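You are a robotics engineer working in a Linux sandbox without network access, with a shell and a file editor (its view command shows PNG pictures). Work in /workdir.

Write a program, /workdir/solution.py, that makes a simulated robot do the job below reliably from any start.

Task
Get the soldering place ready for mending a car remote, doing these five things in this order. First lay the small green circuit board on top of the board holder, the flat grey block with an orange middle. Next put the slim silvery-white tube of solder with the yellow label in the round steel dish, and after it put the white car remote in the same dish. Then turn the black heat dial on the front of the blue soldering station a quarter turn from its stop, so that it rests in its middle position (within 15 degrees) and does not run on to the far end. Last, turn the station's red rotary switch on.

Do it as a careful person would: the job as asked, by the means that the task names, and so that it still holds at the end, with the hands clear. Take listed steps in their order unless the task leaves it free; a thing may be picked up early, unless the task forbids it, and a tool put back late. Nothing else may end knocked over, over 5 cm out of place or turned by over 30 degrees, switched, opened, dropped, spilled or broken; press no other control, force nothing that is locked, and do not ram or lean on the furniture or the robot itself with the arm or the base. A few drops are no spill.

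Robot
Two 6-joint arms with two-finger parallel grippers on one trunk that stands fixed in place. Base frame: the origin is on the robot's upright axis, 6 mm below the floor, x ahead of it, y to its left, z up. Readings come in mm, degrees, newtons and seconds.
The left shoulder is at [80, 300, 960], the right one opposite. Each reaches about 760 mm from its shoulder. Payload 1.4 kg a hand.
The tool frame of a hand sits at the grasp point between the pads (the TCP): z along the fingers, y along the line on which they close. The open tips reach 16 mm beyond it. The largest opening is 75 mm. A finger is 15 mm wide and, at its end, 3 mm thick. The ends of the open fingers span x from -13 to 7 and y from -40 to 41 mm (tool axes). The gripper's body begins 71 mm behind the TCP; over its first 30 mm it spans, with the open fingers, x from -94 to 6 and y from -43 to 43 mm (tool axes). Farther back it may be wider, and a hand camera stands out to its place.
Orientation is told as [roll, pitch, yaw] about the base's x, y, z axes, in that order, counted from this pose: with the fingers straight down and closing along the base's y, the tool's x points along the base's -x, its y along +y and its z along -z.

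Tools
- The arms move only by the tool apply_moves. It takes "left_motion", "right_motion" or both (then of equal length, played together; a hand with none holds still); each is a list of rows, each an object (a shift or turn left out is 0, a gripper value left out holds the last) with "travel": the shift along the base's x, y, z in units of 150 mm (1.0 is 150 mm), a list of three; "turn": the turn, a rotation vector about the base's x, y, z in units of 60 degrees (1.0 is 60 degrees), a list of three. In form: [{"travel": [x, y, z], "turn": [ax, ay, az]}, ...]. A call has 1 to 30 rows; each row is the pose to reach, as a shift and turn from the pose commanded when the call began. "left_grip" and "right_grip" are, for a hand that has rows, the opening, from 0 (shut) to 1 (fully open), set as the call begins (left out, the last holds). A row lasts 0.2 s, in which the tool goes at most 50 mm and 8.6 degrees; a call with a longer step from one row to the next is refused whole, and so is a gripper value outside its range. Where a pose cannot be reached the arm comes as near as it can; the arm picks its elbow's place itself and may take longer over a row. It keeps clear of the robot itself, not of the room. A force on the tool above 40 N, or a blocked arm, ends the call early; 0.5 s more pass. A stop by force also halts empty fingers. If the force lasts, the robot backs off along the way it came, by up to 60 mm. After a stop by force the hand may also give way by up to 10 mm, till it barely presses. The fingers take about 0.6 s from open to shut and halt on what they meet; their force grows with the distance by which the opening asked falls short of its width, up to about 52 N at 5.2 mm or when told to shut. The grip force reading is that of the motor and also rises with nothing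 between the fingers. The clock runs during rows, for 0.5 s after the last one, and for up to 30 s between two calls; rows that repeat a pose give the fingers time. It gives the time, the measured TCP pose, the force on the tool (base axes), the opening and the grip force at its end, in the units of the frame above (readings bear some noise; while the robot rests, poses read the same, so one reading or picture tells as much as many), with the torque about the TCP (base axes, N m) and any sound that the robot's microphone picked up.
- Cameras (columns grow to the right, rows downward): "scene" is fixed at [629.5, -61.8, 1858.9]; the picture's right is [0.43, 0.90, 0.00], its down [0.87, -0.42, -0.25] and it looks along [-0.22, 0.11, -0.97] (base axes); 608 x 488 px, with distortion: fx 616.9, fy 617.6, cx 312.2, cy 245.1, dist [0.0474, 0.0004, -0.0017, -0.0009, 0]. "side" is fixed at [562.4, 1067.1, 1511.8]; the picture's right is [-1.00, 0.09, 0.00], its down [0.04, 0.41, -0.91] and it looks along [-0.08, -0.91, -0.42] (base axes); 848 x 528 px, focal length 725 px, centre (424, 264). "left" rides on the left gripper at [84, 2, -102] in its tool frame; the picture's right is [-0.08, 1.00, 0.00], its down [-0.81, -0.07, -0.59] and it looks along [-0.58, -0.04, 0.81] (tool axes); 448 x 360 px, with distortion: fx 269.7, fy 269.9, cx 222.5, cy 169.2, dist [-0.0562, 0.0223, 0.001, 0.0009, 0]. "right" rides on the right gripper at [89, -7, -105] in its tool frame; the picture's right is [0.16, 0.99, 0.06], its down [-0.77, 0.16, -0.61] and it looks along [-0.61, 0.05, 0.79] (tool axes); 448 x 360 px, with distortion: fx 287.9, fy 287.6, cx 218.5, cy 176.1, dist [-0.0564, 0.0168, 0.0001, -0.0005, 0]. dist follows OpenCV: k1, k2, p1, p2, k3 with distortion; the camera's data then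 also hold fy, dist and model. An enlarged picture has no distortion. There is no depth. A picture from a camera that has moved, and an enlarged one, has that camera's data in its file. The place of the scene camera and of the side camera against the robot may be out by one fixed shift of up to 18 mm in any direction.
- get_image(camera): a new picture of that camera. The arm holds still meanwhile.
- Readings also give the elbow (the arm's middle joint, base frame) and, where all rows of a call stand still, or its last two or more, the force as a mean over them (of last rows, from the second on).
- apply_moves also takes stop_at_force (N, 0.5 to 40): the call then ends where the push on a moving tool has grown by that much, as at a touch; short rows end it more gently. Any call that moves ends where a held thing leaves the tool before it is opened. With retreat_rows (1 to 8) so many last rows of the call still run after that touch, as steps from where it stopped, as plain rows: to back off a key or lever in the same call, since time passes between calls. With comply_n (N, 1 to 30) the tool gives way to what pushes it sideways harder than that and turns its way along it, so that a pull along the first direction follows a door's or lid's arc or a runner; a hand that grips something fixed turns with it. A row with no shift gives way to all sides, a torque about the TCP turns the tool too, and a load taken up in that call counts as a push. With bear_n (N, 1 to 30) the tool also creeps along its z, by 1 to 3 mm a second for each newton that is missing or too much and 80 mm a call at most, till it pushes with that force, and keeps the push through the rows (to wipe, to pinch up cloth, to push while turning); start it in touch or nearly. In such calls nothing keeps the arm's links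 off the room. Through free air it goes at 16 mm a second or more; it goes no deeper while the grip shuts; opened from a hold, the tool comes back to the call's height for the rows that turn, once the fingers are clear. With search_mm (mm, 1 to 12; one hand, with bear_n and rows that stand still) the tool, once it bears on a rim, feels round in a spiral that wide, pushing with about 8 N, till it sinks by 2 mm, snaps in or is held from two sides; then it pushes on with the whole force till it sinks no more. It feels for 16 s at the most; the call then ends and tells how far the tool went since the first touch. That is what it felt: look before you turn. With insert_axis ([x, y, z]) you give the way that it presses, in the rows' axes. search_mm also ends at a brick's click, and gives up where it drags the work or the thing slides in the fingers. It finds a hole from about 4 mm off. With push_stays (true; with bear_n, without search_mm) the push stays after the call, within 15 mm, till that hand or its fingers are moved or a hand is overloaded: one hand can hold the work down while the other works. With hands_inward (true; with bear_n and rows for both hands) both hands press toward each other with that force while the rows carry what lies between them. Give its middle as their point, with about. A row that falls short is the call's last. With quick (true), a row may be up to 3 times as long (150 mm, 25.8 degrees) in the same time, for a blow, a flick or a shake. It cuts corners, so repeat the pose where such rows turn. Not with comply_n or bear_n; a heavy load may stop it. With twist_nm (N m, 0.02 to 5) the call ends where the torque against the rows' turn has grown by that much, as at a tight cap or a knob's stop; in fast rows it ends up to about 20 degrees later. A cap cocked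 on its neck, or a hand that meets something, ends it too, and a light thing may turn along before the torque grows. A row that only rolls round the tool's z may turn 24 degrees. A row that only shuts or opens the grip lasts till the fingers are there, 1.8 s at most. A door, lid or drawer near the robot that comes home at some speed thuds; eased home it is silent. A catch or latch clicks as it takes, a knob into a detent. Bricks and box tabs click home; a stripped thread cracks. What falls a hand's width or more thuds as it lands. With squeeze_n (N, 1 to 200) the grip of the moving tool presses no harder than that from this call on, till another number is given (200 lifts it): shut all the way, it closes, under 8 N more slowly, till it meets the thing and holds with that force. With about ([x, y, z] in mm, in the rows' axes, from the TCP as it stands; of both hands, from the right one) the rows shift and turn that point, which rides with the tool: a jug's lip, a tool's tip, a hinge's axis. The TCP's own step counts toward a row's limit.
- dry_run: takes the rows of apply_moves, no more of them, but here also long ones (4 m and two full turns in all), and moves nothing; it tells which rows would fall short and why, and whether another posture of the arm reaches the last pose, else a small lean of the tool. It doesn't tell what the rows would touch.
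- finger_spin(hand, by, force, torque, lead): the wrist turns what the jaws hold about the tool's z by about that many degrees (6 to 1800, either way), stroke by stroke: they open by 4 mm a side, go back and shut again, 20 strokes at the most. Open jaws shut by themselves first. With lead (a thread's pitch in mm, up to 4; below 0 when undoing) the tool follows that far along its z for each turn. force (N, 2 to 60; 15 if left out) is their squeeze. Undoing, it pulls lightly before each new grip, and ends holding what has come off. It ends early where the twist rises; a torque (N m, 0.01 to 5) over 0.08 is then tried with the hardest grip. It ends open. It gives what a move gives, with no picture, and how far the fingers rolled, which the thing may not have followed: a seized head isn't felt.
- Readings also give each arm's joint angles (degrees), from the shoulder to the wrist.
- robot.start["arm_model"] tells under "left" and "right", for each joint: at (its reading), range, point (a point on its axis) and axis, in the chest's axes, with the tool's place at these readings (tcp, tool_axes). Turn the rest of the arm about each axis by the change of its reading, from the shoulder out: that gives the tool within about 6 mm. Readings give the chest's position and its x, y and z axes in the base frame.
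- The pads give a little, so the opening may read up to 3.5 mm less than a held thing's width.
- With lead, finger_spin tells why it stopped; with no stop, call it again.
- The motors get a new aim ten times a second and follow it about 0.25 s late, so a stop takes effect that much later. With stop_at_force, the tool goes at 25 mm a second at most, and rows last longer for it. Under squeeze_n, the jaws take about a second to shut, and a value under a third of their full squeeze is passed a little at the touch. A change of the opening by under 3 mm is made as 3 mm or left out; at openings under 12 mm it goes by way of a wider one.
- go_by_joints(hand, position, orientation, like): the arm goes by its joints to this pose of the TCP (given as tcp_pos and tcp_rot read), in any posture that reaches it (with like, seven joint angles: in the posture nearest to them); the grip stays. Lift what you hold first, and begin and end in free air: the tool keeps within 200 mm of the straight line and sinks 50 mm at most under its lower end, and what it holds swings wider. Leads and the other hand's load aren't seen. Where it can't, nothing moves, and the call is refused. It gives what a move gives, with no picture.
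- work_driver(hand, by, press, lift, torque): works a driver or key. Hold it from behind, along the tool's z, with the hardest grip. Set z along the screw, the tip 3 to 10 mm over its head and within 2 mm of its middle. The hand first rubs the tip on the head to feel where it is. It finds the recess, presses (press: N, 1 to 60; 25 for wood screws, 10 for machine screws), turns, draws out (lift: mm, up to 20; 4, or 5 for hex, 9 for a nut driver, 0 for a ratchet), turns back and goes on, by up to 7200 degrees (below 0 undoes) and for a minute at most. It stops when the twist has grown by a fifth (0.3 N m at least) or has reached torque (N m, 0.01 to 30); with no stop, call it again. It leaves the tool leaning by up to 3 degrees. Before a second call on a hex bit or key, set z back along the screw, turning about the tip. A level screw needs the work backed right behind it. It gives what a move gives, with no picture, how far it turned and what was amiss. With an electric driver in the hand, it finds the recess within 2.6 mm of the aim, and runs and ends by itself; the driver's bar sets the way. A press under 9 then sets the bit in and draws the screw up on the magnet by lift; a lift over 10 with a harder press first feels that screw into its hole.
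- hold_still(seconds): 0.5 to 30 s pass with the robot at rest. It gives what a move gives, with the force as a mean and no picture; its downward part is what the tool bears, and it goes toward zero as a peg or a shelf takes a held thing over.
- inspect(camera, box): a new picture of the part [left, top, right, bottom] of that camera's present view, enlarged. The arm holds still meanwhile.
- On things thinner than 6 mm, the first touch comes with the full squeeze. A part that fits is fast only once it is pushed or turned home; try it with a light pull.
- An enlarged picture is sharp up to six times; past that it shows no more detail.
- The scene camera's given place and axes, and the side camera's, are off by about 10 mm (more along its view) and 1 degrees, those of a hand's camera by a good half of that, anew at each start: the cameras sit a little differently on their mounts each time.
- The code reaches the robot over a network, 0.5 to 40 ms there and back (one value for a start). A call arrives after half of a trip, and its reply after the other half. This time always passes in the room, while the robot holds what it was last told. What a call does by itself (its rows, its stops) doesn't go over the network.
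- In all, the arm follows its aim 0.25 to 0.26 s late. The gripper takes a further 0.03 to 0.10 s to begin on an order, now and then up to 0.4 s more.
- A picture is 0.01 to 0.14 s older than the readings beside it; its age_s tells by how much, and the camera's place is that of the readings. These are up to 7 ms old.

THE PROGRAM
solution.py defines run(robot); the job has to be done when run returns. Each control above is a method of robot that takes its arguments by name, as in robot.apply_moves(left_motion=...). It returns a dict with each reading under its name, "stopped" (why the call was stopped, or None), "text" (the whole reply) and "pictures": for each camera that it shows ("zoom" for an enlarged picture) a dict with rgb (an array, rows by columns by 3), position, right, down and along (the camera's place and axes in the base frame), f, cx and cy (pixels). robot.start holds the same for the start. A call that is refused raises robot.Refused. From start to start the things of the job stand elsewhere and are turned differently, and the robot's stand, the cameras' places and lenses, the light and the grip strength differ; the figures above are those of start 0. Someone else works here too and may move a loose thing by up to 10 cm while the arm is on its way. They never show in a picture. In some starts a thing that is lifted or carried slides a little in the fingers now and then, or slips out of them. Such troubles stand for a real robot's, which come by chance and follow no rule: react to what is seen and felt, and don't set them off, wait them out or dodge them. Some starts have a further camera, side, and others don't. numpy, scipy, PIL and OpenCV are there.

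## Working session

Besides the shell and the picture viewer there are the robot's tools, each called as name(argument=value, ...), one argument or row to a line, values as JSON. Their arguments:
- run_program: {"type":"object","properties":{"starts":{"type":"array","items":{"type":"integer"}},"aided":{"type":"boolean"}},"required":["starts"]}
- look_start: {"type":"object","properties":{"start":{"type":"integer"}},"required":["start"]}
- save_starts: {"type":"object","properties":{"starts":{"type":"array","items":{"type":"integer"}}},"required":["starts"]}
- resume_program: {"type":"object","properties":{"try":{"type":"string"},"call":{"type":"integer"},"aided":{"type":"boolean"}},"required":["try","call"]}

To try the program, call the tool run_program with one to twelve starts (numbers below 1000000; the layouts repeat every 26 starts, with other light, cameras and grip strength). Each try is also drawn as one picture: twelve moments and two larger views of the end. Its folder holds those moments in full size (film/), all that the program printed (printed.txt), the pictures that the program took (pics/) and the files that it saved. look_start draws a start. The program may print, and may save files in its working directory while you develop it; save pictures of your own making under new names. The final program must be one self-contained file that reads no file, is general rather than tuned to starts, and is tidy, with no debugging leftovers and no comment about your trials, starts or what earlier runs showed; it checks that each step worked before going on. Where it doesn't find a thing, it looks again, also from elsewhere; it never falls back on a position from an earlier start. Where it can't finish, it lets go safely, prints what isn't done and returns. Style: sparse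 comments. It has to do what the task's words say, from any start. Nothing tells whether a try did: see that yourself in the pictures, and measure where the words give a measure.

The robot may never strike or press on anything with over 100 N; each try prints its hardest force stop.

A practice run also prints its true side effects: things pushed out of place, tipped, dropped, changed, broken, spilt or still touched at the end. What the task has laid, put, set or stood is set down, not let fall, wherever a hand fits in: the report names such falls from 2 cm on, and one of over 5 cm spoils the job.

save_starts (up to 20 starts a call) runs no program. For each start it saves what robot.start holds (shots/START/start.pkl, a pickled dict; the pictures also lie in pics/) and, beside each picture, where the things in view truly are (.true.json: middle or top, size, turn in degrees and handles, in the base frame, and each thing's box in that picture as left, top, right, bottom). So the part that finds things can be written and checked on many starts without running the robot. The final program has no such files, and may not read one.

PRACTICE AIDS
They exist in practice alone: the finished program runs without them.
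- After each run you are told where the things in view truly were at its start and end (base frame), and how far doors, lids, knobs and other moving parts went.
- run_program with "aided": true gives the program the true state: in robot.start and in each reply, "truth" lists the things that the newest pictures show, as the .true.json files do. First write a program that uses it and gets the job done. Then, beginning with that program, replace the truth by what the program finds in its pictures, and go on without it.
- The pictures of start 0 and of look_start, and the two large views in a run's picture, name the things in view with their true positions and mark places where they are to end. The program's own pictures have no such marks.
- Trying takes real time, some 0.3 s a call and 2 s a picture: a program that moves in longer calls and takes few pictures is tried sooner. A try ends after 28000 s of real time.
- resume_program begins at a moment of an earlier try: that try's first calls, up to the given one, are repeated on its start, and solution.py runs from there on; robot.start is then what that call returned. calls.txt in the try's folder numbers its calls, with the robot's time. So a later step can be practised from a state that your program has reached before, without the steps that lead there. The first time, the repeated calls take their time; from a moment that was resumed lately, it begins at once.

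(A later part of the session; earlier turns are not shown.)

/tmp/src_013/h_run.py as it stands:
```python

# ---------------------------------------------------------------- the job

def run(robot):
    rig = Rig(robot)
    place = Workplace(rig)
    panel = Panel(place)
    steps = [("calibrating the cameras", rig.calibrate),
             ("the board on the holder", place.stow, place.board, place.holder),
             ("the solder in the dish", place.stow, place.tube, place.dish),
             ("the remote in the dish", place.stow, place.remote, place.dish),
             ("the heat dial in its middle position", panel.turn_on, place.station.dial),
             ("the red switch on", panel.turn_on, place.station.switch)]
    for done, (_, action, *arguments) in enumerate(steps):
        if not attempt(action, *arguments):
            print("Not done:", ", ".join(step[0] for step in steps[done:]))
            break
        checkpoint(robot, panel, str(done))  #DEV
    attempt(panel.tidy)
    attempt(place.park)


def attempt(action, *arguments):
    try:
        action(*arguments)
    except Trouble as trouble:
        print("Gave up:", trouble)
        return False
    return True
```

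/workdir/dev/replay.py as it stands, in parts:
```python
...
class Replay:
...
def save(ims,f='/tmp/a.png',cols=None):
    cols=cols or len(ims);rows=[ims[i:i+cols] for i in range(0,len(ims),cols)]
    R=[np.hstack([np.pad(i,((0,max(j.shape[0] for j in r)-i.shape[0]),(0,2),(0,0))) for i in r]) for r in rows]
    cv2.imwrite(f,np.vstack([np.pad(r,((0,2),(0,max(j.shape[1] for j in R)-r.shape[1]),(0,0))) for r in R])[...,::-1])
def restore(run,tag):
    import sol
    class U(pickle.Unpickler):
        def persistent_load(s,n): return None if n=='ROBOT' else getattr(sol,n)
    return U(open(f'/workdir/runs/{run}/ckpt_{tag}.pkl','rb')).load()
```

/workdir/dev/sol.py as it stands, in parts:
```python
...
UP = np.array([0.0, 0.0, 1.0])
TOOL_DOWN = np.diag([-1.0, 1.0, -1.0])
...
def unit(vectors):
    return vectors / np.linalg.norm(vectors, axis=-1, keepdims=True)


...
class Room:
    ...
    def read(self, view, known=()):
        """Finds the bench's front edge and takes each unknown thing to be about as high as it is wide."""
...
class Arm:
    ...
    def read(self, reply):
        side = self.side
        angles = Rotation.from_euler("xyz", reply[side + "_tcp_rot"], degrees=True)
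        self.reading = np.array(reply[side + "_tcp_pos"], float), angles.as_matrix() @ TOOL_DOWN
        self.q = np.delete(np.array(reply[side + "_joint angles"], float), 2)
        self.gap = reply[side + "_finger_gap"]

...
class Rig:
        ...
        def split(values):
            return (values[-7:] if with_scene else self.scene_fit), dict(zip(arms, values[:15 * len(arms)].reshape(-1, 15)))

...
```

```bash
cd /workdir; ls runs/028_start199 runs/028_start199/film | head -40; cd dev; cat > pe.py <<'EOF'
from replay import *
import glob,os,re,sys
rows=[]
for d in sorted(glob.glob('/workdir/runs/'+(sys.argv[1] if len(sys.argv)>1 else '02[01578]')+'_*')):
    run=os.path.basename(d)
    if not os.path.exists(d+'/ckpt_1.pkl'): continue
    txt=open(d+'/printed.txt').read().split('checkpoint 1')
    end=int(txt[1].split()[0]);txt=txt[0]
    vec=lambda key:np.array(re.findall(key+r'[^\[\n]*\[([^\]]*)\]',txt)[-1].split(),float)
    log=Replay(run).log[:end]
    g=[i for i,(n,kw,o) in enumerate(log) if 'squeeze_n' in kw][-1];side='left' if 'left_motion' in log[g][1] else 'right'
    r=[i for i,(n,kw,o) in enumerate(log) if i>g and side+'_grip' in kw][0]
    def ax(i):
        a=Rotation.from_euler('xyz',log[i][2][side+'_tcp_rot'],degrees=True).as_matrix()@TOOL_DOWN;y=unit(a[:,1]*[1,1,0]);return np.c_[np.cross(y,-UP),y],np.degrees(np.arcsin(-a[2,0]))
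    p=restore(run,'1').place
    e1,e2,ob=vec('shut')@ax(g)[0],vec('set down')@ax(r)[0],(p.board.foot-p.holder.foot)@ax(r)[0]
    rows.append(np.r_[e1,e2,ob,ax(r)[1],log[g][2][side+'_finger_gap'],vec('set down')[2]]);print(run[-3:],rows[-1].round(1))
R=np.array(rows);np.save('/tmp/pe.npy',R)
print('mean',R.mean(0),'std',R.std(0))
for k,cols in ((4,[0,2,6]),(5,[1,3])):
    A=np.c_[R[:,cols],np.ones(len(R))];c=np.linalg.lstsq(A,R[:,k],rcond=None)[0];print(c.round(3),(R[:,k]-A@c).std())
EOF
python3 pe.py | tr -s ' '
```

```text
runs/028_start199:
calls.txt
ckpt_0.pkl
ckpt_1.pkl
ckpt_2.pkl
ckpt_3.pkl
ckpt_4.pkl
ckpt_5.pkl
ckpt_6.pkl
film
film.png
log.pkl
pics
printed.txt
solution.py

runs/028_start199/film:
00_0s.png
01_27s.png
02_49s.png
03_81s.png
04_99s.png
05_130s.png
06_158s.png
07_198s.png
08_234s.png
09_302s.png
10_357s.png
11_430s.png
104 [ 0.3 0. 0.2 -0.4 1.6 -0.2 48.2 24.9 -1. ]
106 [ 0.1 1.4 0.7 0.5 -0.9 0.2 9.5 24.9 0.9]
111 [-1. 0. -1.1 1. -1.3 -1.2 29. 25. 3.8]
114 [-3.8 1.4 -0.9 1. -0.4 0. 44.3 42.9 2.9]
120 [-0.3 0.9 0.1 0.3 -0.5 -0.2 43.6 42.8 -0.8]
123 [-1.6 1.4 0.9 0.7 1.9 0.7 49.7 24.8 -1.3]
131 [-1.4 0.7 0.3 0.6 -1. -0.6 12.8 24.8 -0.8]
133 [ 0.5 0.5 -0.8 0.5 -1.3 1.7 34.1 42.8 1.3]
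134 [ 0. 0.1 -0.3 -0. -0.4 -0.3 9.6 42.9 -0. ]
135 [ 0.2 1.8 0.7 1.2 1.3 0.9 0.8 24.9 -2.7]
136 [ 0. 0.3 0.3 -0.3 1.6 -0.6 21.9 25. 0.1]
139 [ 0.7 0.2 0.7 0.8 1.7 -0.2 26.5 24.8 -1.6]
142 [-0.6 0.4 -0.5 0.7 -1.6 -1.8 18.3 42.9 0.6]
144 [-0.1 1.1 -0.1 -0.8 -0.8 -0.5 15.7 24.9 -0.1]
145 [-1. 0.1 2.2 -0.6 3.2 -0.5 15.2 24.9 1.2]
148 [-1.3 0.1 -0.4 0.7 1.8 -0.4 41.6 25. -2.8]
151 [-0.5 0.7 0.8 -0.4 -1.9 -0.7 8.1 25. -0.5]
160 [-1.8 -0.5 1.1 0. 1.8 2.1 9.5 43. -2.3]
164 [ 0.1 1.1 -0.8 0.4 1.2 -0.4 3.4 24.8 1.1]
167 [ 0.2 -0.9 0.9 -0.3 0.2 -1.7 24.8 25. -0.6]
168 [ 0.2 0.5 -0.3 0.4 -0.4 0.5 18.3 42.8 0. ]
169 [ 0.2 0.3 -0.6 -0.2 -2.2 -1.3 39.5 42.8 3.2]
170 [ 0.7 0.5 0.1 0.4 0.1 0.4 15.8 24.8 -0.3]
173 [-0.9 -0.4 -0.6 -0.3 -1.2 -2.4 15.2 24.9 -0.8]
174 [-0.8 0.2 1. -1.5 -0.2 -0.1 41.3 25. -0.3]
175 [-0.7 -0.6 -0. -0.1 -1.8 0.7 43.7 25. -3.3]
180 [-0.5 -0.8 -0. 0.1 0.3 0.9 21.3 24.8 0.8]
184 [ 0.9 1.9 0.3 0.7 -2. 0.4 9.2 25.2 -2.1]
189 [-1.1 -0.7 0.7 -0.1 -1. -1.9 28.4 24.9 0.2]
191 [ 0.6 0.6 0.1 -0.9 1. -1. 26.4 25. -2.7]
192 [-1.9 1.2 0.2 0.6 -1.3 -0.3 44. 42.9 -1.5]
197 [-0.4 0.3 1. -0.5 0.2 0.9 21.5 24.8 0.2]
198 [-0.7 0.2 0.1 -0.7 -0.2 -0.4 43.6 42.8 -1.2]
201 [-2.2 1.2 0. 0.1 0.6 0.2 50. 24.9 -2.7]
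202 [-0.1 1.1 -0.4 -0.5 0. -1.1 19. 25. 0.2]
203 [ 0.4 1. -0.2 -0.9 -0.5 -1.1 8.1 25.2 -3.6]
204 [-0.9 -1.5 0.9 0.3 -0.3 -0.9 33.8 24.9 -0.9]
205 [ 0.1 1.7 -0.2 0.6 -1.1 0.4 23.1 42.8 -2.4]
207 [ 0.4 0.7 -0.7 -0.2 -1.1 2.1 -18.5 42.8 0.6]
182 [-1. 0.3 -0.2 -0.9 0.8 -1.5 14.6 42.9 -0. ]
183 [-0.3 0.2 -0. -0.4 -2. 1.4 11.6 25. -1. ]
185 [-1.9 2.4 1. -0.7 -0. 0.1 46. 42.9 -0.8]
186 [ 0.1 0.4 0.5 0. -0. 0.1 9.4 42.9 -1. ]
187 [-0.7 0.4 -1. -1. 0. -0.2 1.1 25. -0.5]
188 [-0.9 -0.5 -0.2 0.1 1.3 -2.6 21.9 24.8 -0.3]
190 [-0.1 0.8 -0.3 0.5 1.2 0.7 9.2 24.8 1. ]
193 [-0.1 -0.6 -1.1 1.2 -1.9 -0.3 25.2 25.1 1.8]
194 [ 0. -1.5 0.8 -0.3 -0.5 -0.7 18.3 42.9 -1.5]
195 [ 0.1 -0.8 0. 0.8 -2.6 0.3 38.9 42.9 -1.8]
196 [ 0.2 -0.3 0.2 1.3 -0.9 -0.2 15.5 25.1 -1.4]
199 [ 0.8 -0.2 0.6 -0.5 -2.2 -1.8 15.4 25. -1.8]
mean [-0.43 0.37 0.11 0.06 -0.23 -0.24 23.09 30.91 -0.52] std [ 0.89 0.83 0.67 0.65 1.3 1.03 15.14 8.45 1.57]
[-0.3 0.67 -0.01 -0.25] 1.1932411803012208
[ 0.3 0.29 -0.37] 0.972641945464682
```

```bash
cd /workdir && ls src dev && wc -l src/*.py && cat dev/mk.sh
```

```text
dev:
base.py
bd.py
brief.sh
calls.py
dbg1.py
e0.py
e1.py
e10.py
e11.py
e12.py
e13.py
e2.py
e3.py
e4.py
e5.py
e6.py
e7.py
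e8.py
e9.py
ed.py
ft.py
ft2.py
inw.py
k1.py
k10.py
k11.py
k12.py
k13.py
k2.py
k3.py
k4.py
k5.py
k6.py
k7.py
k8.py
k9.py
lead.py
lead2.py
low.py
mc.py
mk.sh
out.sh
ov.py
p1.py
pe.py
pics.py
reg.py
replay.py
rm1.py
rm2.py
rx.py
sheet.py
showlog.py
sight2.py
sights.py
smoke.py
sol.py
summ.py
tilt.py
truth.py
v1.py
v10.py
v11.py
v2.py
v3.py
v4.py
v5.py
v6.py
v7.py
v8.py
v9.py
zt.py

src:
a_core.py
b_room.py
c_arm.py
d_rig.py
dev.py
e_vision.py
f_place.py
g_knobs.py
h_run.py
  325 src/a_core.py
  102 src/b_room.py
  197 src/c_arm.py
  182 src/d_rig.py
   39 src/dev.py
  371 src/e_vision.py
  393 src/f_place.py
  262 src/g_knobs.py
   30 src/h_run.py
 1901 total
#!/bin/bash
# mk.sh [experiment file]: dev build;  mk.sh final: clean build
cd /workdir
cat src/[a-z]_*.py > dev/sol.py
if [ "$1" = final ]; then grep -v '#DEV' dev/sol.py > solution.py; else cat dev/sol.py $1 src/dev.py > solution.py; fi
python3 -m py_compile solution.py; rm -rf __pycache__
```

```bash
cd /workdir && cat src/f_place.py
```

```text
# ---------------------------------------------------------------- knowing the workplace

class Workplace:
    """Where the things are, and the room that they leave."""

    def __init__(self, rig):
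        self.rig, self.room = rig, Room(rig.bench)
        self.station, self.dish, self.holder = Station(), Dish(), Holder()
        self.board, self.tube, self.remote = Board(), Tube(), Remote()
        self.loose = [self.dish, self.holder, self.board, self.tube, self.remote]
        self.stowed, self.closeups = {}, {}

    def park(self):
        for arm in self.rig.arms:
            arm.park(self.room)

    def survey(self, *wanted):
        """Looks over the bench with the arms out of the way; gives the things that it found."""
        self.park()
        overview, station = self.rig.scene_view(), self.station
        self.room, self.closeups = Room(self.rig.bench), {}
        self.room.read(overview)
        if not station.spot(overview, self.rig.bench) and station.origin is None:
            if not any(station.spot(view, self.rig.bench) for view in self.hand_views()):
                raise Trouble("the soldering station is nowhere to be seen")
            self.park()
        elif station in wanted:
            station.place(self.rig.scene_view(station.hull().mean(0), 105))
        self.room.enter(station)
        found = [station]
        for thing in self.loose:
            if thing not in self.stowed and self.find(thing, overview, thing in wanted):
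                self.room.enter(thing)
                found.append(thing)
        self.room.read(overview, found)
        self.enter_stowed()
        return found

    def enter_stowed(self):
        for thing, (base, offset) in self.stowed.items():
            thing.foot = base.foot + offset
            self.room.enter(thing)

    def aside(self, thing, point):
        """How far a point is, on the ground plan, from a thing that the room knows."""
        return self.room.distance(point * [1, 1, 0], {"bench", *self.room.blocks} - {thing.name})

    def in_dish(self, point):
        return self.dish.name in self.room.blocks and np.linalg.norm((point - self.dish.foot)[:2]) < self.dish.size[0] / 2

    def plausible(self, thing, point):
        if self.room.inland(point) < -5 or self.aside(self.station, point) < 0:
            return False
        return thing in (self.dish, self.board) or not self.in_dish(point)

    def level_at(self, thing, point):
        if thing in (self.holder, self.dish):
            return self.rig.bench
        return self.rig.bench + self.holder.low * (self.aside(self.holder, point) < 0) + self.dish.floor * self.in_dish(point)

    def clear_view(self, thing, view):
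        """The view without the floor and the other things, from which a grey thing would not stand out."""
        if not thing.grey:
            return view
        beyond = self.room.inland(view.on_level(view.pixels(), self.rig.bench)) < 3
        doubtful = (beyond & (is_bright(view.tone) < 0)).astype(np.uint8)
        for other in self.loose:
            if other is not thing and other.name in self.room.blocks and other not in self.stowed:
                pixels = view.project(other.hull())
                if np.abs(pixels).max() < 5000:
                    cv2.fillConvexPoly(doubtful, cv2.convexHull(pixels.astype(np.int32)), 1)
        view = view.moved(np.zeros(6))
        view.hidden = view.hidden | (doubtful > 0) & ~view.wood
        return view

    def fits(self, thing, view):
        return [fit for fit in thing.search(self.clear_view(thing, view), self.rig.bench) if self.plausible(thing, fit.foot)]

    def find(self, thing, overview, closely):
        fits = []
        if thing.foot is not None:
            again = thing.fit(self.clear_view(thing, overview), thing.foot, thing.yaw)
            if self.plausible(thing, again.foot):
                if not closely and again.quality > 0.55 and np.linalg.norm(again.foot - thing.foot) < 5:
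                    return True
                fits.append(again)
        for guess in sorted(fits + self.fits(thing, overview), key=lambda fit: -fit.quality)[:3]:
            if guess.quality < 0.3:
                break
            view = self.rig.scene_view(guess.foot, thing.size[0] / 2 + 50)
            foot = np.r_[guess.foot[:2], self.level_at(thing, guess.foot)]
            if thing.adopt(thing.fit(self.clear_view(thing, view), foot, guess.yaw, sized=thing is self.holder)):
                if thing.wire:
                    thing.face_wire(view)
                self.closeups[thing] = view
                return True
        return False

    def confirm(self, thing, view):
        """Refines a thing's place by a hand's view; False, and no change, if it is not about there."""
        fit = thing.fit(self.clear_view(thing, view), thing.foot, thing.yaw)
        change, ray = fit.foot - thing.foot, unit(thing.foot - view.place) * [1, 1, 0]
        print('   confirm', thing.name, round(fit.quality, 2), (fit.foot - thing.foot).round(1), round(fit.yaw - thing.yaw, 1))  #DEV
        if fit.quality < 0.6 or np.linalg.norm(change) > 10 + 6 * thing.hollow or abs(fit.yaw - thing.yaw) > 10:
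            return False
        thing.foot = thing.foot + (0.2 if thing.hollow else 0.8) * (change - ray * (change @ ray))
        return True

    def recognise(self, thing, view):
        """Looks for a thing anywhere in a view."""
        if not thing.adopt(*self.fits(thing, view)):
            return False
        self.room.enter(thing)
        self.enter_stowed()
        return True

    def hand_views(self):
        """Pictures from the hands as they tour the bench."""
        for arm in self.rig.arms:
            for pose in self.rig.survey_poses(arm):
                arm.travel(self.room, *pose, gap=FULL_GAP, margin=40)
                yield self.rig.placed_view(arm)
            arm.park(self.room)

    def seek(self, thing):
        for view in self.hand_views():
            if self.recognise(thing, view):
                self.closeups[thing] = view
                return self.park()
        raise Trouble(f"the {thing.name} is nowhere to be seen")

    def rests_on(self, thing, base):
        view = self.closeups[base]
        if base.hollow:
            return thing.adopt(base.content(view, thing))
        fit = thing.fit(view, base.foot + base.floor * UP, thing.yaw)
        return np.linalg.norm((fit.foot - base.foot)[:2]) < 11 and thing.adopt(fit)

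    def stow(self, thing, base):
        """Puts a thing on or in a base, trying again until the cameras show it there."""
        mover, released = Mover(self, thing), False
        for tries_left in range(9, -1, -1):
            found = self.survey(thing, base)
            if base not in found:
                self.seek(base)
            if (thing not in found or not base.hollow) and self.rests_on(thing, base):
                break
            if released and base.hollow and thing not in found:
                break
            if not tries_left:
                raise Trouble(f"the {thing.name} could not be brought to the {base.name}")
            if thing not in found:
                self.seek(thing)
            released = mover.move_to(base)
            self.holder.laden = True
        self.stowed[thing] = base, thing.foot - base.foot
        self.enter_stowed()


# ---------------------------------------------------------------- moving things

Spots = namedtuple("Spots", "feet yaws costs hover")


class Mover:
    """Moves one thing by one of its holds."""

    HOVER, PLAY, SQUEEZE, GOOD = 45.0, 16.0, 32.0, 70.0

    def __init__(self, place, thing):
        self.place, self.rig, self.thing = place, place.rig, thing
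        self.points, self.axes, self.widths, self.awkward = thing.holds()
        self.arm, self.hold, self.doubted = None, 0, np.zeros(3)

    def pose(self, foot, yaw, hold):
        return foot + (about("z", yaw) @ self.points[hold][..., None])[..., 0], about("z", yaw) @ self.axes[hold]

    def costs(self, spots, play):
        """What it costs to hold the thing at each spot, by arm, spot and hold."""
        point, axes = self.pose(spots.feet[:, None], spots.yaws[:, None], slice(None))
        costs = np.full((2,) + point.shape[:2], np.inf)
        low, high = point - 4 * UP, point + spots.hover * UP
        for arm, cost in zip(self.rig.arms, costs):
            usable = arm.reaches(low, axes, 2, 1) & arm.reaches(high, axes, 0, -1)
            for width in np.unique(self.widths):
                some = usable & (self.widths == width)
                clear, free = (self.place.room.clearance(arm, point[some], axes[some], width + play, touching, [self.thing.name])
                               for touching in (["bench", "leads", Tube.name, Holder.name], ["bench"]))
                stretch = np.maximum(30 - inverse(arm.sign, point[some], axes[some])[1], 0)
                cost[some] = (0.5 * stretch + 2 * np.maximum(12 - clear, 0) + 25 * np.maximum(3 - clear, 0)
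                              + 4 * np.clip(3 - free, 0, 6) * (play == self.PLAY))
            cost += self.GOOD * ~(arm.reaches(low, axes) & arm.reaches(high, axes))
        return costs + spots.costs[:, None] + self.awkward / 2

    def here(self):
        return Spots(self.thing.foot[None], np.array([self.thing.yaw]), np.zeros(1), self.HOVER)

    def spots_on(self, base):
        if base is None:
            return self.bench_spots()
        if base.hollow:
            return self.dish_spots(base)
        askew = np.add.outer([0.0, 180], [0, 45, 67, 90, 113, 135]).ravel()
        feet = np.tile(base.foot + (base.height + 1.5) * UP, (len(askew), 1))
        return Spots(feet, base.yaw + askew, 200.0 * (askew % 180 > 0), 28.0)

    def dish_spots(self, dish):
        """Places on the dish's floor that are clear of its wall and of what lies there."""
        thing, yaws = self.thing, np.arange(0.0, 360, 15)
        others = [other for other, (base, _) in self.place.stowed.items() if base is dish]
        if not others:
            across = heading(yaws + 90)
            feet = dish.foot - thing.wire / 2 * heading(yaws) + 12 * np.sign(across[:, :1] + 0.01) * across
            return Spots(feet + dish.floor * UP, yaws, 0 * yaws, dish.height + 1.0)
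        offsets = box_corners(range(-44, 45, 4), range(-44, 45, 4), [0, 9])
        rim = np.r_[thing.outline(np.zeros(3), 0, thing.size, heights=(0,)),
                    box_corners([-12, 0, 12], [-thing.size[1] / 2 - 5, thing.size[1] / 2 + 5], [0])]
        rims = offsets[:, None] + (rim @ about("z", -yaws))[:, None]
        margins = [dish.floor_radius + 2 - np.linalg.norm(rims, axis=-1)] + [self.place.aside(other, dish.foot + rims) for other in others]
        costs = 2.5 * offsets[:, 2] - 4 * np.min(margins, (0, -1))
        yaw, offset = np.unravel_index(np.argsort(costs, None)[:240], costs.shape)
        return Spots(dish.foot + offsets[offset] + dish.floor * UP, yaws[yaw], costs[yaw, offset] - costs.min(), dish.height + 1.0)

    def bench_spots(self):
        room = self.place.room
        feet = box_corners(range(360, 621, 20), range(-240, 241, 20), [room.bench])
        space = np.minimum(room.distance(feet, ["bench", self.thing.name]), room.inland(feet))
        costs = 3 * np.maximum(self.thing.size[0] / 2 + self.thing.wire / 2 + 10 - space, 0)
        chosen = []
        for k in np.argsort(costs + 0.05 * (feet[:, 0] + np.abs(feet[:, 1]))):
            if len(chosen) < 8 and all(np.linalg.norm(feet[k] - feet[other]) > 50 for other in chosen):
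                chosen.append(k)
        index, yaws = box_corners(chosen, range(0, 360, 30)).T
        return Spots(feet[index.astype(int)], yaws, costs[index.astype(int)], 25.0)

    def plan(self, base):
        """Chooses arm and hold. Gives None, or a spot where the thing must be put down for a new grasp."""
        start, end = self.costs(self.here(), self.PLAY)[:, 0], self.costs(self.spots_on(base), 6).min(1)
        total, relay = start + end, None
        if total.min() > self.GOOD:
            spots = self.bench_spots()
            halfway = self.costs(spots._replace(hover=self.HOVER), self.PLAY)
            both = start[:, None] + halfway + (halfway + end[:, None]).min((0, 2))[:, None]
            print('   relay', both.min().round(), 'direct', total.min().round())  #DEV
            if both.min() + 20 < total.min():
                k = both.min((0, 2)).argmin()
                total, relay = both[:, k], Spots(spots.feet[k:k + 1], spots.yaws[k:k + 1], np.zeros(1), spots.hover)
        if total.min() > 6 * self.GOOD:
            raise Trouble(f"no arm can take the {self.thing.name} to the {base.name}")
        side, self.hold = np.unravel_index(total.argmin(), total.shape)
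        self.arm = self.rig.arms[side]
        print('plan', self.thing.name, self.arm.side, 'cost', total.min().round(), 'z', self.axes[self.hold][:, 2].round(2), relay and (relay.feet.round(), relay.yaws))  #DEV
        return relay

    def holding(self):
        return -6 < self.arm.gap - self.widths[self.hold] < 4

    def descend(self):
        """Lowers the fingers round the thing; if they sink past where the bench should be, all holds go lower."""
        for _ in range(3):
            point, axes = self.pose(self.thing.foot, self.thing.yaw, self.hold)
            if not self.arm.glide((point - self.thing.press * UP, axes), step=5):
                return False
            error = self.arm.pose()[0] - point
            if error[2] > -2.5 or self.thing.hollow:
                break
            self.points[:, 2] += error[2]
        return np.linalg.norm(error) < 7

    def pick(self, lift=24.0):
        arm, thing, room = self.arm, self.thing, self.place.room
        point, axes = self.pose(thing.foot, thing.yaw, self.hold)
        if not arm.travel(room, point + self.HOVER * UP, axes, gap=FULL_GAP):
            return False
        if not self.place.confirm(thing, self.rig.placed_view(arm)) and np.linalg.norm(thing.foot - self.doubted) > 3:
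            self.doubted = thing.foot
            return False
        point, axes = self.pose(thing.foot, thing.yaw, self.hold)
        above = point + min(thing.height + 6, 22) * UP
        if arm.glide((above, axes), step=10, gap=self.widths[self.hold] + self.PLAY):
            arm.settle(above)
            if self.descend():
                arm.grip(0, 7, squeeze_n=self.SQUEEZE)
        print('   shut', arm.gap, (arm.pose()[0] - point).round(1))  #DEV
        if self.holding() and not arm.adrift:
            hull = (thing.hull() - point) @ axes
            arm.load = np.insert(np.r_[hull, (hull + hull.mean(0)) / 2], 3, 1.0, 1)
            del room.blocks[thing.name]
            arm.rise(lift)
        if self.holding() and len(arm.load):
            return True
        self.awkward += 15 * (np.linalg.norm(self.axes - self.axes[self.hold], axis=(1, 2)) < 0.35)
        return False

    def carry(self, spots):
        """Takes the thing to just above the best of some spots; gives that spot, or None."""
        costs = self.costs(spots, 6)[self.rig.arms.index(self.arm), :, self.hold]
        print('   carry cost', costs.min().round())  #DEV
        if costs.min() > 6 * self.GOOD:
            return None
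        spot = spots.feet[costs.argmin()], spots.yaws[costs.argmin()]
        point, axes = self.pose(*spot, self.hold)
        for _ in range(2):
            if self.holding() and self.arm.travel(self.place.room, point + spots.hover * UP, axes, margin=12):
                return spot
        return None

    def carry_to(self, base):
        """Carries the thing over its base and follows the base if that has been moved."""
        start, trusted = self.arm.pose(), False
        for _ in range(4):
            spot, foot = self.carry(self.spots_on(base)), base.foot
            if spot is None:
                return None
            view = self.rig.placed_view(self.arm)
            if self.place.confirm(base, view) or trusted:
                return spot[0] + base.foot - foot, spot[1]
            if not self.place.recognise(base, view):
                self.arm.travel(self.place.room, start[0] + 30 * UP, start[1])
                if not (self.holding() and self.place.recognise(base, self.rig.scene_view())):
                    return None
                trusted = np.linalg.norm(base.foot - foot) < 5
        return None

    def set_down(self, foot, yaw, sink):
        arm = self.arm
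        point, axes = self.pose(foot, yaw, self.hold)
        if arm.glide((point + 8 * UP, axes), step=10):
            arm.settle(point + 8 * UP)
            arm.glide((point - sink * UP, axes), step=4)
        print('   set down', (arm.pose()[0] - point).round(1), arm.gap)  #DEV
        self.thing.foot, self.thing.yaw = foot, yaw

    def let_go(self):
        arm = self.arm
        arm.load = np.zeros((0, 4))
        arm.grip(max(arm.gap + 9, 14), 4)
        arm.rise(self.rig.bench + 80 - arm.pose()[0][2])

    def seat(self, holder):
        """Drags the board to and fro with the shut fingers, so that an edge on the tray's rim drops in."""
        arm = self.arm
        point, axes = self.pose(holder.foot + holder.floor * UP, self.thing.yaw, self.hold)
        if arm.glide((point + 14 * UP, axes), step=8, gap=0):
            arm.settle(point + 14 * UP)
            arm.glide((point, axes), step=4)
            middle = arm.pose()[0]
            for angle, press in ((0, 1.5), (180, 0), (90, 0.3), (270, 0)):
                if not arm.adrift:
                    arm.haul((middle + 7 * heading(holder.yaw + angle) - arm.pose()[0]) * [1, 1, 0], -press)
                print('   rubbed', ((arm.pose()[0] - point) @ about("z", holder.yaw)).round())  #DEV
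            arm.relax()
        arm.rise(60)

    def move_to(self, base):
        """One attempt, which may end with the thing on the bench. True if it was released on the base."""
        relay, arrived = self.plan(base), False
        if self.pick():
            spot = self.carry(relay) if relay else self.carry_to(base)
            arrived = bool(spot) and not relay and self.holding()
            spot = spot or self.carry(self.bench_spots()) or self.carry(self.here())
            if spot and self.holding():
                self.set_down(*spot, 0 if arrived and not base.hollow else 2)
            elif self.holding():
                self.arm.rise(self.rig.bench + TIP - self.arm.pose()[0][2], stop_at_force=15)
        self.let_go()
        if arrived and not base.hollow and abs(wrap(self.thing.yaw - base.yaw, 180)) < 20:
            self.seat(base)
        return arrived

    def shift_costs(self, offsets):
        """What it costs to shift the thing by each offset without turning it, by arm, offset and hold."""
        thing, room = self.thing, self.place.room
        ways = thing.foot + np.linspace(0, 1, 5)[:, None, None] * offsets
        space = room.distance(ways, ["bench", "leads", thing.name, Tube.name, Remote.name]) - thing.size[0] / 2
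        free = (space.min(0) >= np.minimum(space[0], 8)) & (room.inland(ways[-1]) >= min(room.inland(thing.foot), 50))
        spots = Spots(ways[-1], np.full(len(offsets), thing.yaw), np.where(free, 0, np.inf), 20.0)
        return self.costs(self.here(), self.PLAY) + self.costs(spots, self.PLAY)

    def shift(self, offset):
        """Slides the thing a little way over the bench."""
        costs = self.shift_costs(offset[None])[:, 0]
        print('shift', self.thing.name, offset.round(), 'cost', costs.min().round())  #DEV
        if costs.min() > 6 * self.GOOD:
            raise Trouble(f"the {self.thing.name} cannot be shifted")
        side, self.hold = np.unravel_index(costs.argmin(), costs.shape)
        self.arm = self.rig.arms[side]
        if self.pick(5.0) and not self.arm.adrift and self.arm.haul(offset, step=30.0, rows=15):
            self.arm.relax()
            self.thing.foot = self.thing.foot + offset
        self.let_go()
```

```bash
cd /workdir && cat src/c_arm.py src/h_run.py src/dev.py
```

```text
# ---------------------------------------------------------------- arms

class Arm:
    """One arm, moved by true poses. fit: 6 joint offsets, 3 sags, the camera's shift and turn on its mount."""

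    STRETCHED = 42.0  # with the elbow straighter than this, only a steady motion keeps the tool's height

    def __init__(self, robot, side):
        self.robot, self.side, self.sign = robot, side, SIDES[side]
        self.fit, self.shift = np.zeros(15), np.zeros(3)
        self.lags = JOINT_LAG.copy()
        self.load = np.zeros((0, 4))
        self.parked, self.adrift, self.caution = False, False, 0.0
        self.read(robot.start)
        self.command = point, axes = self.reading
        self.mount = View(robot.start["pictures"][side])
        self.mount.place, self.mount.axes = (self.mount.place - point) @ axes, axes.T @ self.mount.axes

    def read(self, reply):
        side = self.side
        angles = Rotation.from_euler("xyz", reply[side + "_tcp_rot"], degrees=True)
        self.reading = np.array(reply[side + "_tcp_pos"], float), angles.as_matrix() @ TOOL_DOWN
        self.q = np.delete(np.array(reply[side + "_joint angles"], float), 2)
        self.gap = reply[side + "_finger_gap"]

    def pose(self):
        point, axes = true_pose(self.sign, self.fit, self.q, *self.reading)
        return point + self.shift, axes

    def joints(self, point, axes):
        """The joint readings at a true pose."""
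        q = inverse(self.sign, point - self.shift, axes)[0]
        return q - joint_error(self.fit, q - self.fit[:6])

    def lead(self):
        return inverse(self.sign, *self.command)[0] - self.joints(*self.pose())

    def reaches(self, point, axes, spare=4.0, margin=3.0):
        q = self.joints(point, axes)
        within = np.all((q > JOINT_LOW + margin) & (q < JOINT_HIGH - margin), -1) & (q[..., 2] > ELBOW_BEND + 6)
        return within & (inverse(self.sign, point - self.shift, axes)[1] > spare)

    def balls(self, point, axes, gap):
        """Middles and radii of balls that cover fingers, load, hand, wrist and forearm at one or many poses."""
        balls = np.r_[finger_balls(gap), self.load, body_balls(self.mount)]
        middles = point[..., None, :] + balls[:, :3] @ np.swapaxes(axes, -1, -2)
        q = inverse(self.sign, point, axes)[0]
        forearm = about("z", -self.sign * q[..., 0]) @ about("y", q[..., 1] + q[..., 2] - ELBOW_BEND)
        link = forearm @ about("y", q[..., 3] + ELBOW_BEND)
        wrist = point - FINGER_OFFSET * axes[..., 0] - HAND * axes[..., 2]
        further = [wrist - out * link[..., 0] for out in (35, 65)]
        further += [wrist - WRIST * link[..., 2] - back * forearm[..., 2] for back in (0, 60, 120)]
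        return np.concatenate([middles, np.stack(further, -2)], -2), np.r_[balls[:, 3], 35, 37, 42, 36, 30]

    def play(self, path, gap=None, **options):
        """Runs through commanded joint angles, one row each. False if the robot cut the motion short."""
        poses = [forward(self.sign, np.clip(q, JOINT_LOW + 0.5, JOINT_HIGH - 0.5)) for q in path]
        rows = [row for start, end in zip([self.command] + poses, poses) for row in between(start, end, 48, 8.4)]
        if gap is not None:
            options[self.side + "_grip"] = float(np.clip(gap / FULL_GAP, 0, 1))
        self.parked = False
        for first in range(0, len(rows), 30):
            part = rows[first:first + 30]
            options[self.side + "_motion"] = [{"travel": ((point - self.command[0]) / 150).tolist(),
                                               "turn": (turn_between(self.command[1], axes) / 60).tolist()}
                                              for point, axes in part]
            reply = self.robot.apply_moves(**options)
            self.read(reply)
            if reply["stopped"] or "out of reach" in reply["text"]:
                self.command, self.adrift = self.reading, True
                return False
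            self.command = part[-1]
        return True

    def follow(self, path, **options):
        """Runs through wanted joint readings, leading each moving joint by the lag that its friction causes."""
        last, held = self.joints(*self.pose()), inverse(self.sign, *self.command)[0]
        way, rows = np.zeros(6), []
        for q in path:
            moving = np.abs(q - last) > JOINT_SLACK
            way, last = np.where(moving, np.sign(q - last), way), np.where(moving, q, last)
            rows.append(np.where(way == 0, held, q + way * self.lags))
        return self.play(rows + rows[-1:], **options)

    def glide(self, *poses, step=20.0, **options):
        """Straight lines through true poses."""
        starts = [self.pose()] + list(poses)
        rows = [row for start, end in zip(starts, poses) for row in between(start, end, step, min(step, 7.0))]
        return self.follow([self.joints(*row) for row in rows], **options)

    def lead_for(self, force):
        """How far the soft joints must be led for the tool to push with a force."""
        levers = (forward(self.sign, self.q + np.degrees(1e-3) * np.eye(6))[0] - forward(self.sign, self.q)[0])
        return np.degrees(levers @ force / JOINT_STIFFNESS)

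    def haul(self, way, lift=0.0, step=20.0, rows=5):
        """Drags a load along a way, lifting with some force; each step keeps the push that the last one needed."""
        point, axes = self.pose()
        if lift and not self.play(inverse(self.sign, *self.command)[0] + np.outer([0.4, 0.8, 1], self.lead_for(lift * UP))):
            return False
        goals = between((point, axes), (point + way, axes), step, 1.0)
        for goal in goals + goals[-1:] * 3:
            if np.linalg.norm((point + way - self.pose()[0])[:2]) < 3 or np.linalg.norm((self.command[0] - self.reading[0])[:2]) > 45:
                break
            change = (self.joints(*goal) - self.joints(*self.pose())) / max(np.linalg.norm(goal[0] - self.pose()[0]) / step, 1)
            if not self.play(inverse(self.sign, *self.command)[0] + np.outer(np.arange(1, rows + 1) / rows, change)):
                return False
            print('      haul', (self.pose()[0] - point).round(), (self.command[0] - self.reading[0]).round(), self.gap)  #DEV
        return True

    def rise(self, height, **options):
        point, axes = self.pose()
        if self.reaches(point + height * UP, axes, 1, 1):
            return self.glide((point + height * UP, axes), step=12, **options)
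        angle = np.degrees(height / np.linalg.norm(point - arm_base(self.sign)))
        return self.follow(self.joints(point, axes) + np.linspace(0, angle, 6)[1:, None] * SHOULDER_UP, **options)

    def swing(self, angle):
        """Turns the folded arm about its base, where it is clear of the bench."""
        return self.follow(np.linspace(self.q, np.r_[angle, PARKED[1:]], int(abs(angle - self.q[0]) / 8) + 2)[1:])

    def travel(self, room, point, axes, gap=None, margin=16.0):
        """By the joints to a true pose, with the shoulder raised wherever the way is not clear."""
        if self.adrift:
            self.rise(40)
            self.anchor()
        end = inverse(self.sign, point, axes)[0]
        if self.parked and not self.swing(end[0]):
            return False
        start = inverse(self.sign, *self.pose())[0]
        points, frames = forward(self.sign, np.linspace(start, end, 11))
        count = 10 * max(np.linalg.norm(np.diff(points, axis=0), axis=1).max() / 32,
                         max(np.linalg.norm(turn_between(a, b)) for a, b in zip(frames, frames[1:])) / 7.5)
        path, lifts = np.linspace(start, end, int(count) + 2), np.arange(26.0)
        clear = room.clearance(self, *forward(self.sign, path[:, None] + lifts[:, None] * SHOULDER_UP), max(self.gap, gap or 0))
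        taper = 6.0 * np.arange(len(path))
        needed = np.minimum(margin + self.caution, np.minimum(clear[0, 0] + taper, clear[-1, 0] + taper[::-1]))
        lift = ndimage.maximum_filter1d(lifts[(np.minimum(clear, needed[:, None]) - 0.1 * lifts).argmax(1)], 3)
        lift = np.minimum(np.maximum.accumulate(lift), np.maximum.accumulate(lift[::-1])[::-1])
        if lift.max() > 8: print('   travel lift', lift.max(), 'clear', clear[np.arange(len(path)), lift.astype(int)].min().round())  #DEV
        path = self.joints(*forward(self.sign, np.r_[path + lift[:, None] * SHOULDER_UP, [end]]))
        if not self.follow(np.r_[path[:1], path], gap=gap):
            self.caution += 50.0 * (self.gap > 5)
            return False
        if np.any(np.abs(self.lead()) > 2.5 * JOINT_LAG + 0.5):
            print('   strayed', self.lead())  #DEV
            self.anchor()
            return self.glide((point, axes))
        return True

    def settle(self, point, within=1.5):
        """Nudges the joints, the light ones first, until friction no longer keeps the tool off the point."""
        within += 0.3 * max(self.STRETCHED + 6 - self.q[2], 0)
        for _ in range(2):
            now, error, lead = self.joints(*self.pose()), point - self.pose()[0], self.lead()
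            if np.linalg.norm(error) > 4: print('      settle', error.round(1))  #DEV
            if np.linalg.norm(error) < within:
                break
            levers = (forward(self.sign, now + np.diag(JOINT_EASE))[0] - forward(self.sign, now)[0]).T
            change = JOINT_EASE * (levers.T @ np.linalg.solve(levers @ levers.T + 0.05 * np.eye(3), error))
            way = np.sign(change)
            nudged = change + way * np.maximum(way * lead, 0.6 * self.lags)
            self.play([now + np.where(np.abs(change) > 0.7 * JOINT_SLACK, nudged, lead)] * 2)

    def grip(self, gap, rows=3, **options):
        return self.play([inverse(self.sign, *self.command)[0]] * rows, gap=gap, **options)

    def relax(self):
        """Takes the push out of the joints."""
        self.play([self.joints(*self.pose())])

    def anchor(self):
        """In free air: makes the commanded pose known exactly."""
        point, axes = self.reading
        angles = Rotation.from_matrix(axes @ TOOL_DOWN).as_euler("xyz", degrees=True)
        self.adrift = False
        try:
            self.read(self.robot.go_by_joints(hand=self.side, position=point.tolist(), orientation=angles.tolist(),
                                              like=np.insert(self.q, 2, 0).tolist()))
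            self.command = point, axes
        except self.robot.Refused:
            print('   anchor refused')  #DEV
            self.command = self.reading

    def park(self, room):
        if self.parked:
            return
        self.shift = np.zeros(3)
        for _ in range(3):
            if self.pose()[0][2] < room.bench + 80:
                self.rise(room.bench + 100 - self.pose()[0][2])
            if self.travel(room, *forward(self.sign, np.r_[self.q[0], PARKED[1:]]), margin=35) and self.swing(PARKED[0]):
                break
        self.anchor()
        self.parked = True




# ---------------------------------------------------------------- the job

def run(robot):
    def attempt(action, *arguments):
        try:
            action(*arguments)
        except (Trouble, robot.Refused) as trouble:
            print("Gave up:", trouble)
            return False
        return True

    rig = Rig(robot)
    place = Workplace(rig)
    panel = Panel(place)
    steps = [("calibrating the cameras", rig.calibrate),
             ("the board on the holder", place.stow, place.board, place.holder),
             ("the solder in the dish", place.stow, place.tube, place.dish),
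             ("the remote in the dish", place.stow, place.remote, place.dish),
             ("the heat dial in its middle position", panel.turn_on, place.station.dial),
             ("the red switch on", panel.turn_on, place.station.switch),
             ("leaving all in its place", panel.finish)]
    for done, (_, *step) in enumerate(steps):
        if not attempt(*step):
            print("Not done:", ", ".join(name for name, *_ in steps[done:]))
            attempt(panel.tidy)
            break
        checkpoint(robot, panel, str(done))  #DEV
    attempt(place.park)


# DEV harness
import pickle, time
np.set_printoptions(suppress=True, linewidth=200, precision=2)
class Rec:
    def __init__(s, robot):
        s.r = robot; s.start = robot.start; s.Refused = robot.Refused; s.log = [('start', {}, robot.start)]
        s.truth = {t['name']: t for t in robot.start.get('truth', [])}
    def __getattr__(s, name):
        def call(**kw):
            o = getattr(s.r, name)(**kw)
            s.log.append((name, pickle.loads(pickle.dumps(kw)), o))
            s.truth.update({t['name']: t for t in o.get('truth') or []})
            extra = [l for l in o['text'].split('\n') if not l.startswith(('left_', 'right_', 'time', 'chest', 'stops so far', 'stopped in')) and 'joints allow' not in l]
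            if name not in ('inspect', 'get_image') and (extra or o['stopped']): print('  !!', len(s.log) - 1, (o['stopped'] or '')[:90], *extra)
            return o
        return call
class _P(pickle.Pickler):
    def persistent_id(s, o):
        if isinstance(o, Rec): return 'ROBOT'
        n = getattr(o, '__name__', None) if callable(o) else None
        if isinstance(n, str) and globals().get(n) is o and getattr(o, '__module__', None) == Rec.__module__: return n
def checkpoint(robot, state, tag=''):
    print('checkpoint', tag, len(robot.log) - 1)
    _P(open(f'ckpt_{tag}.pkl', 'wb')).dump(state)
def restore(robot, path):
    class U(pickle.Unpickler):
        def persistent_load(s, n): return robot if n == 'ROBOT' else globals()[n]
    return U(open(path, 'rb')).load()
_main = globals().get('experiment') or run
def run(robot):
    rec = Rec(robot); t0 = time.process_time()
    try: _main(rec)
    except Exception:
        import traceback; print('CRASH', traceback.format_exc()[-700:])
    finally:
        pickle.dump(rec.log, open('log.pkl', 'wb')); print('cpu', round(time.process_time() - t0))
        print('\n' * 3000)
```

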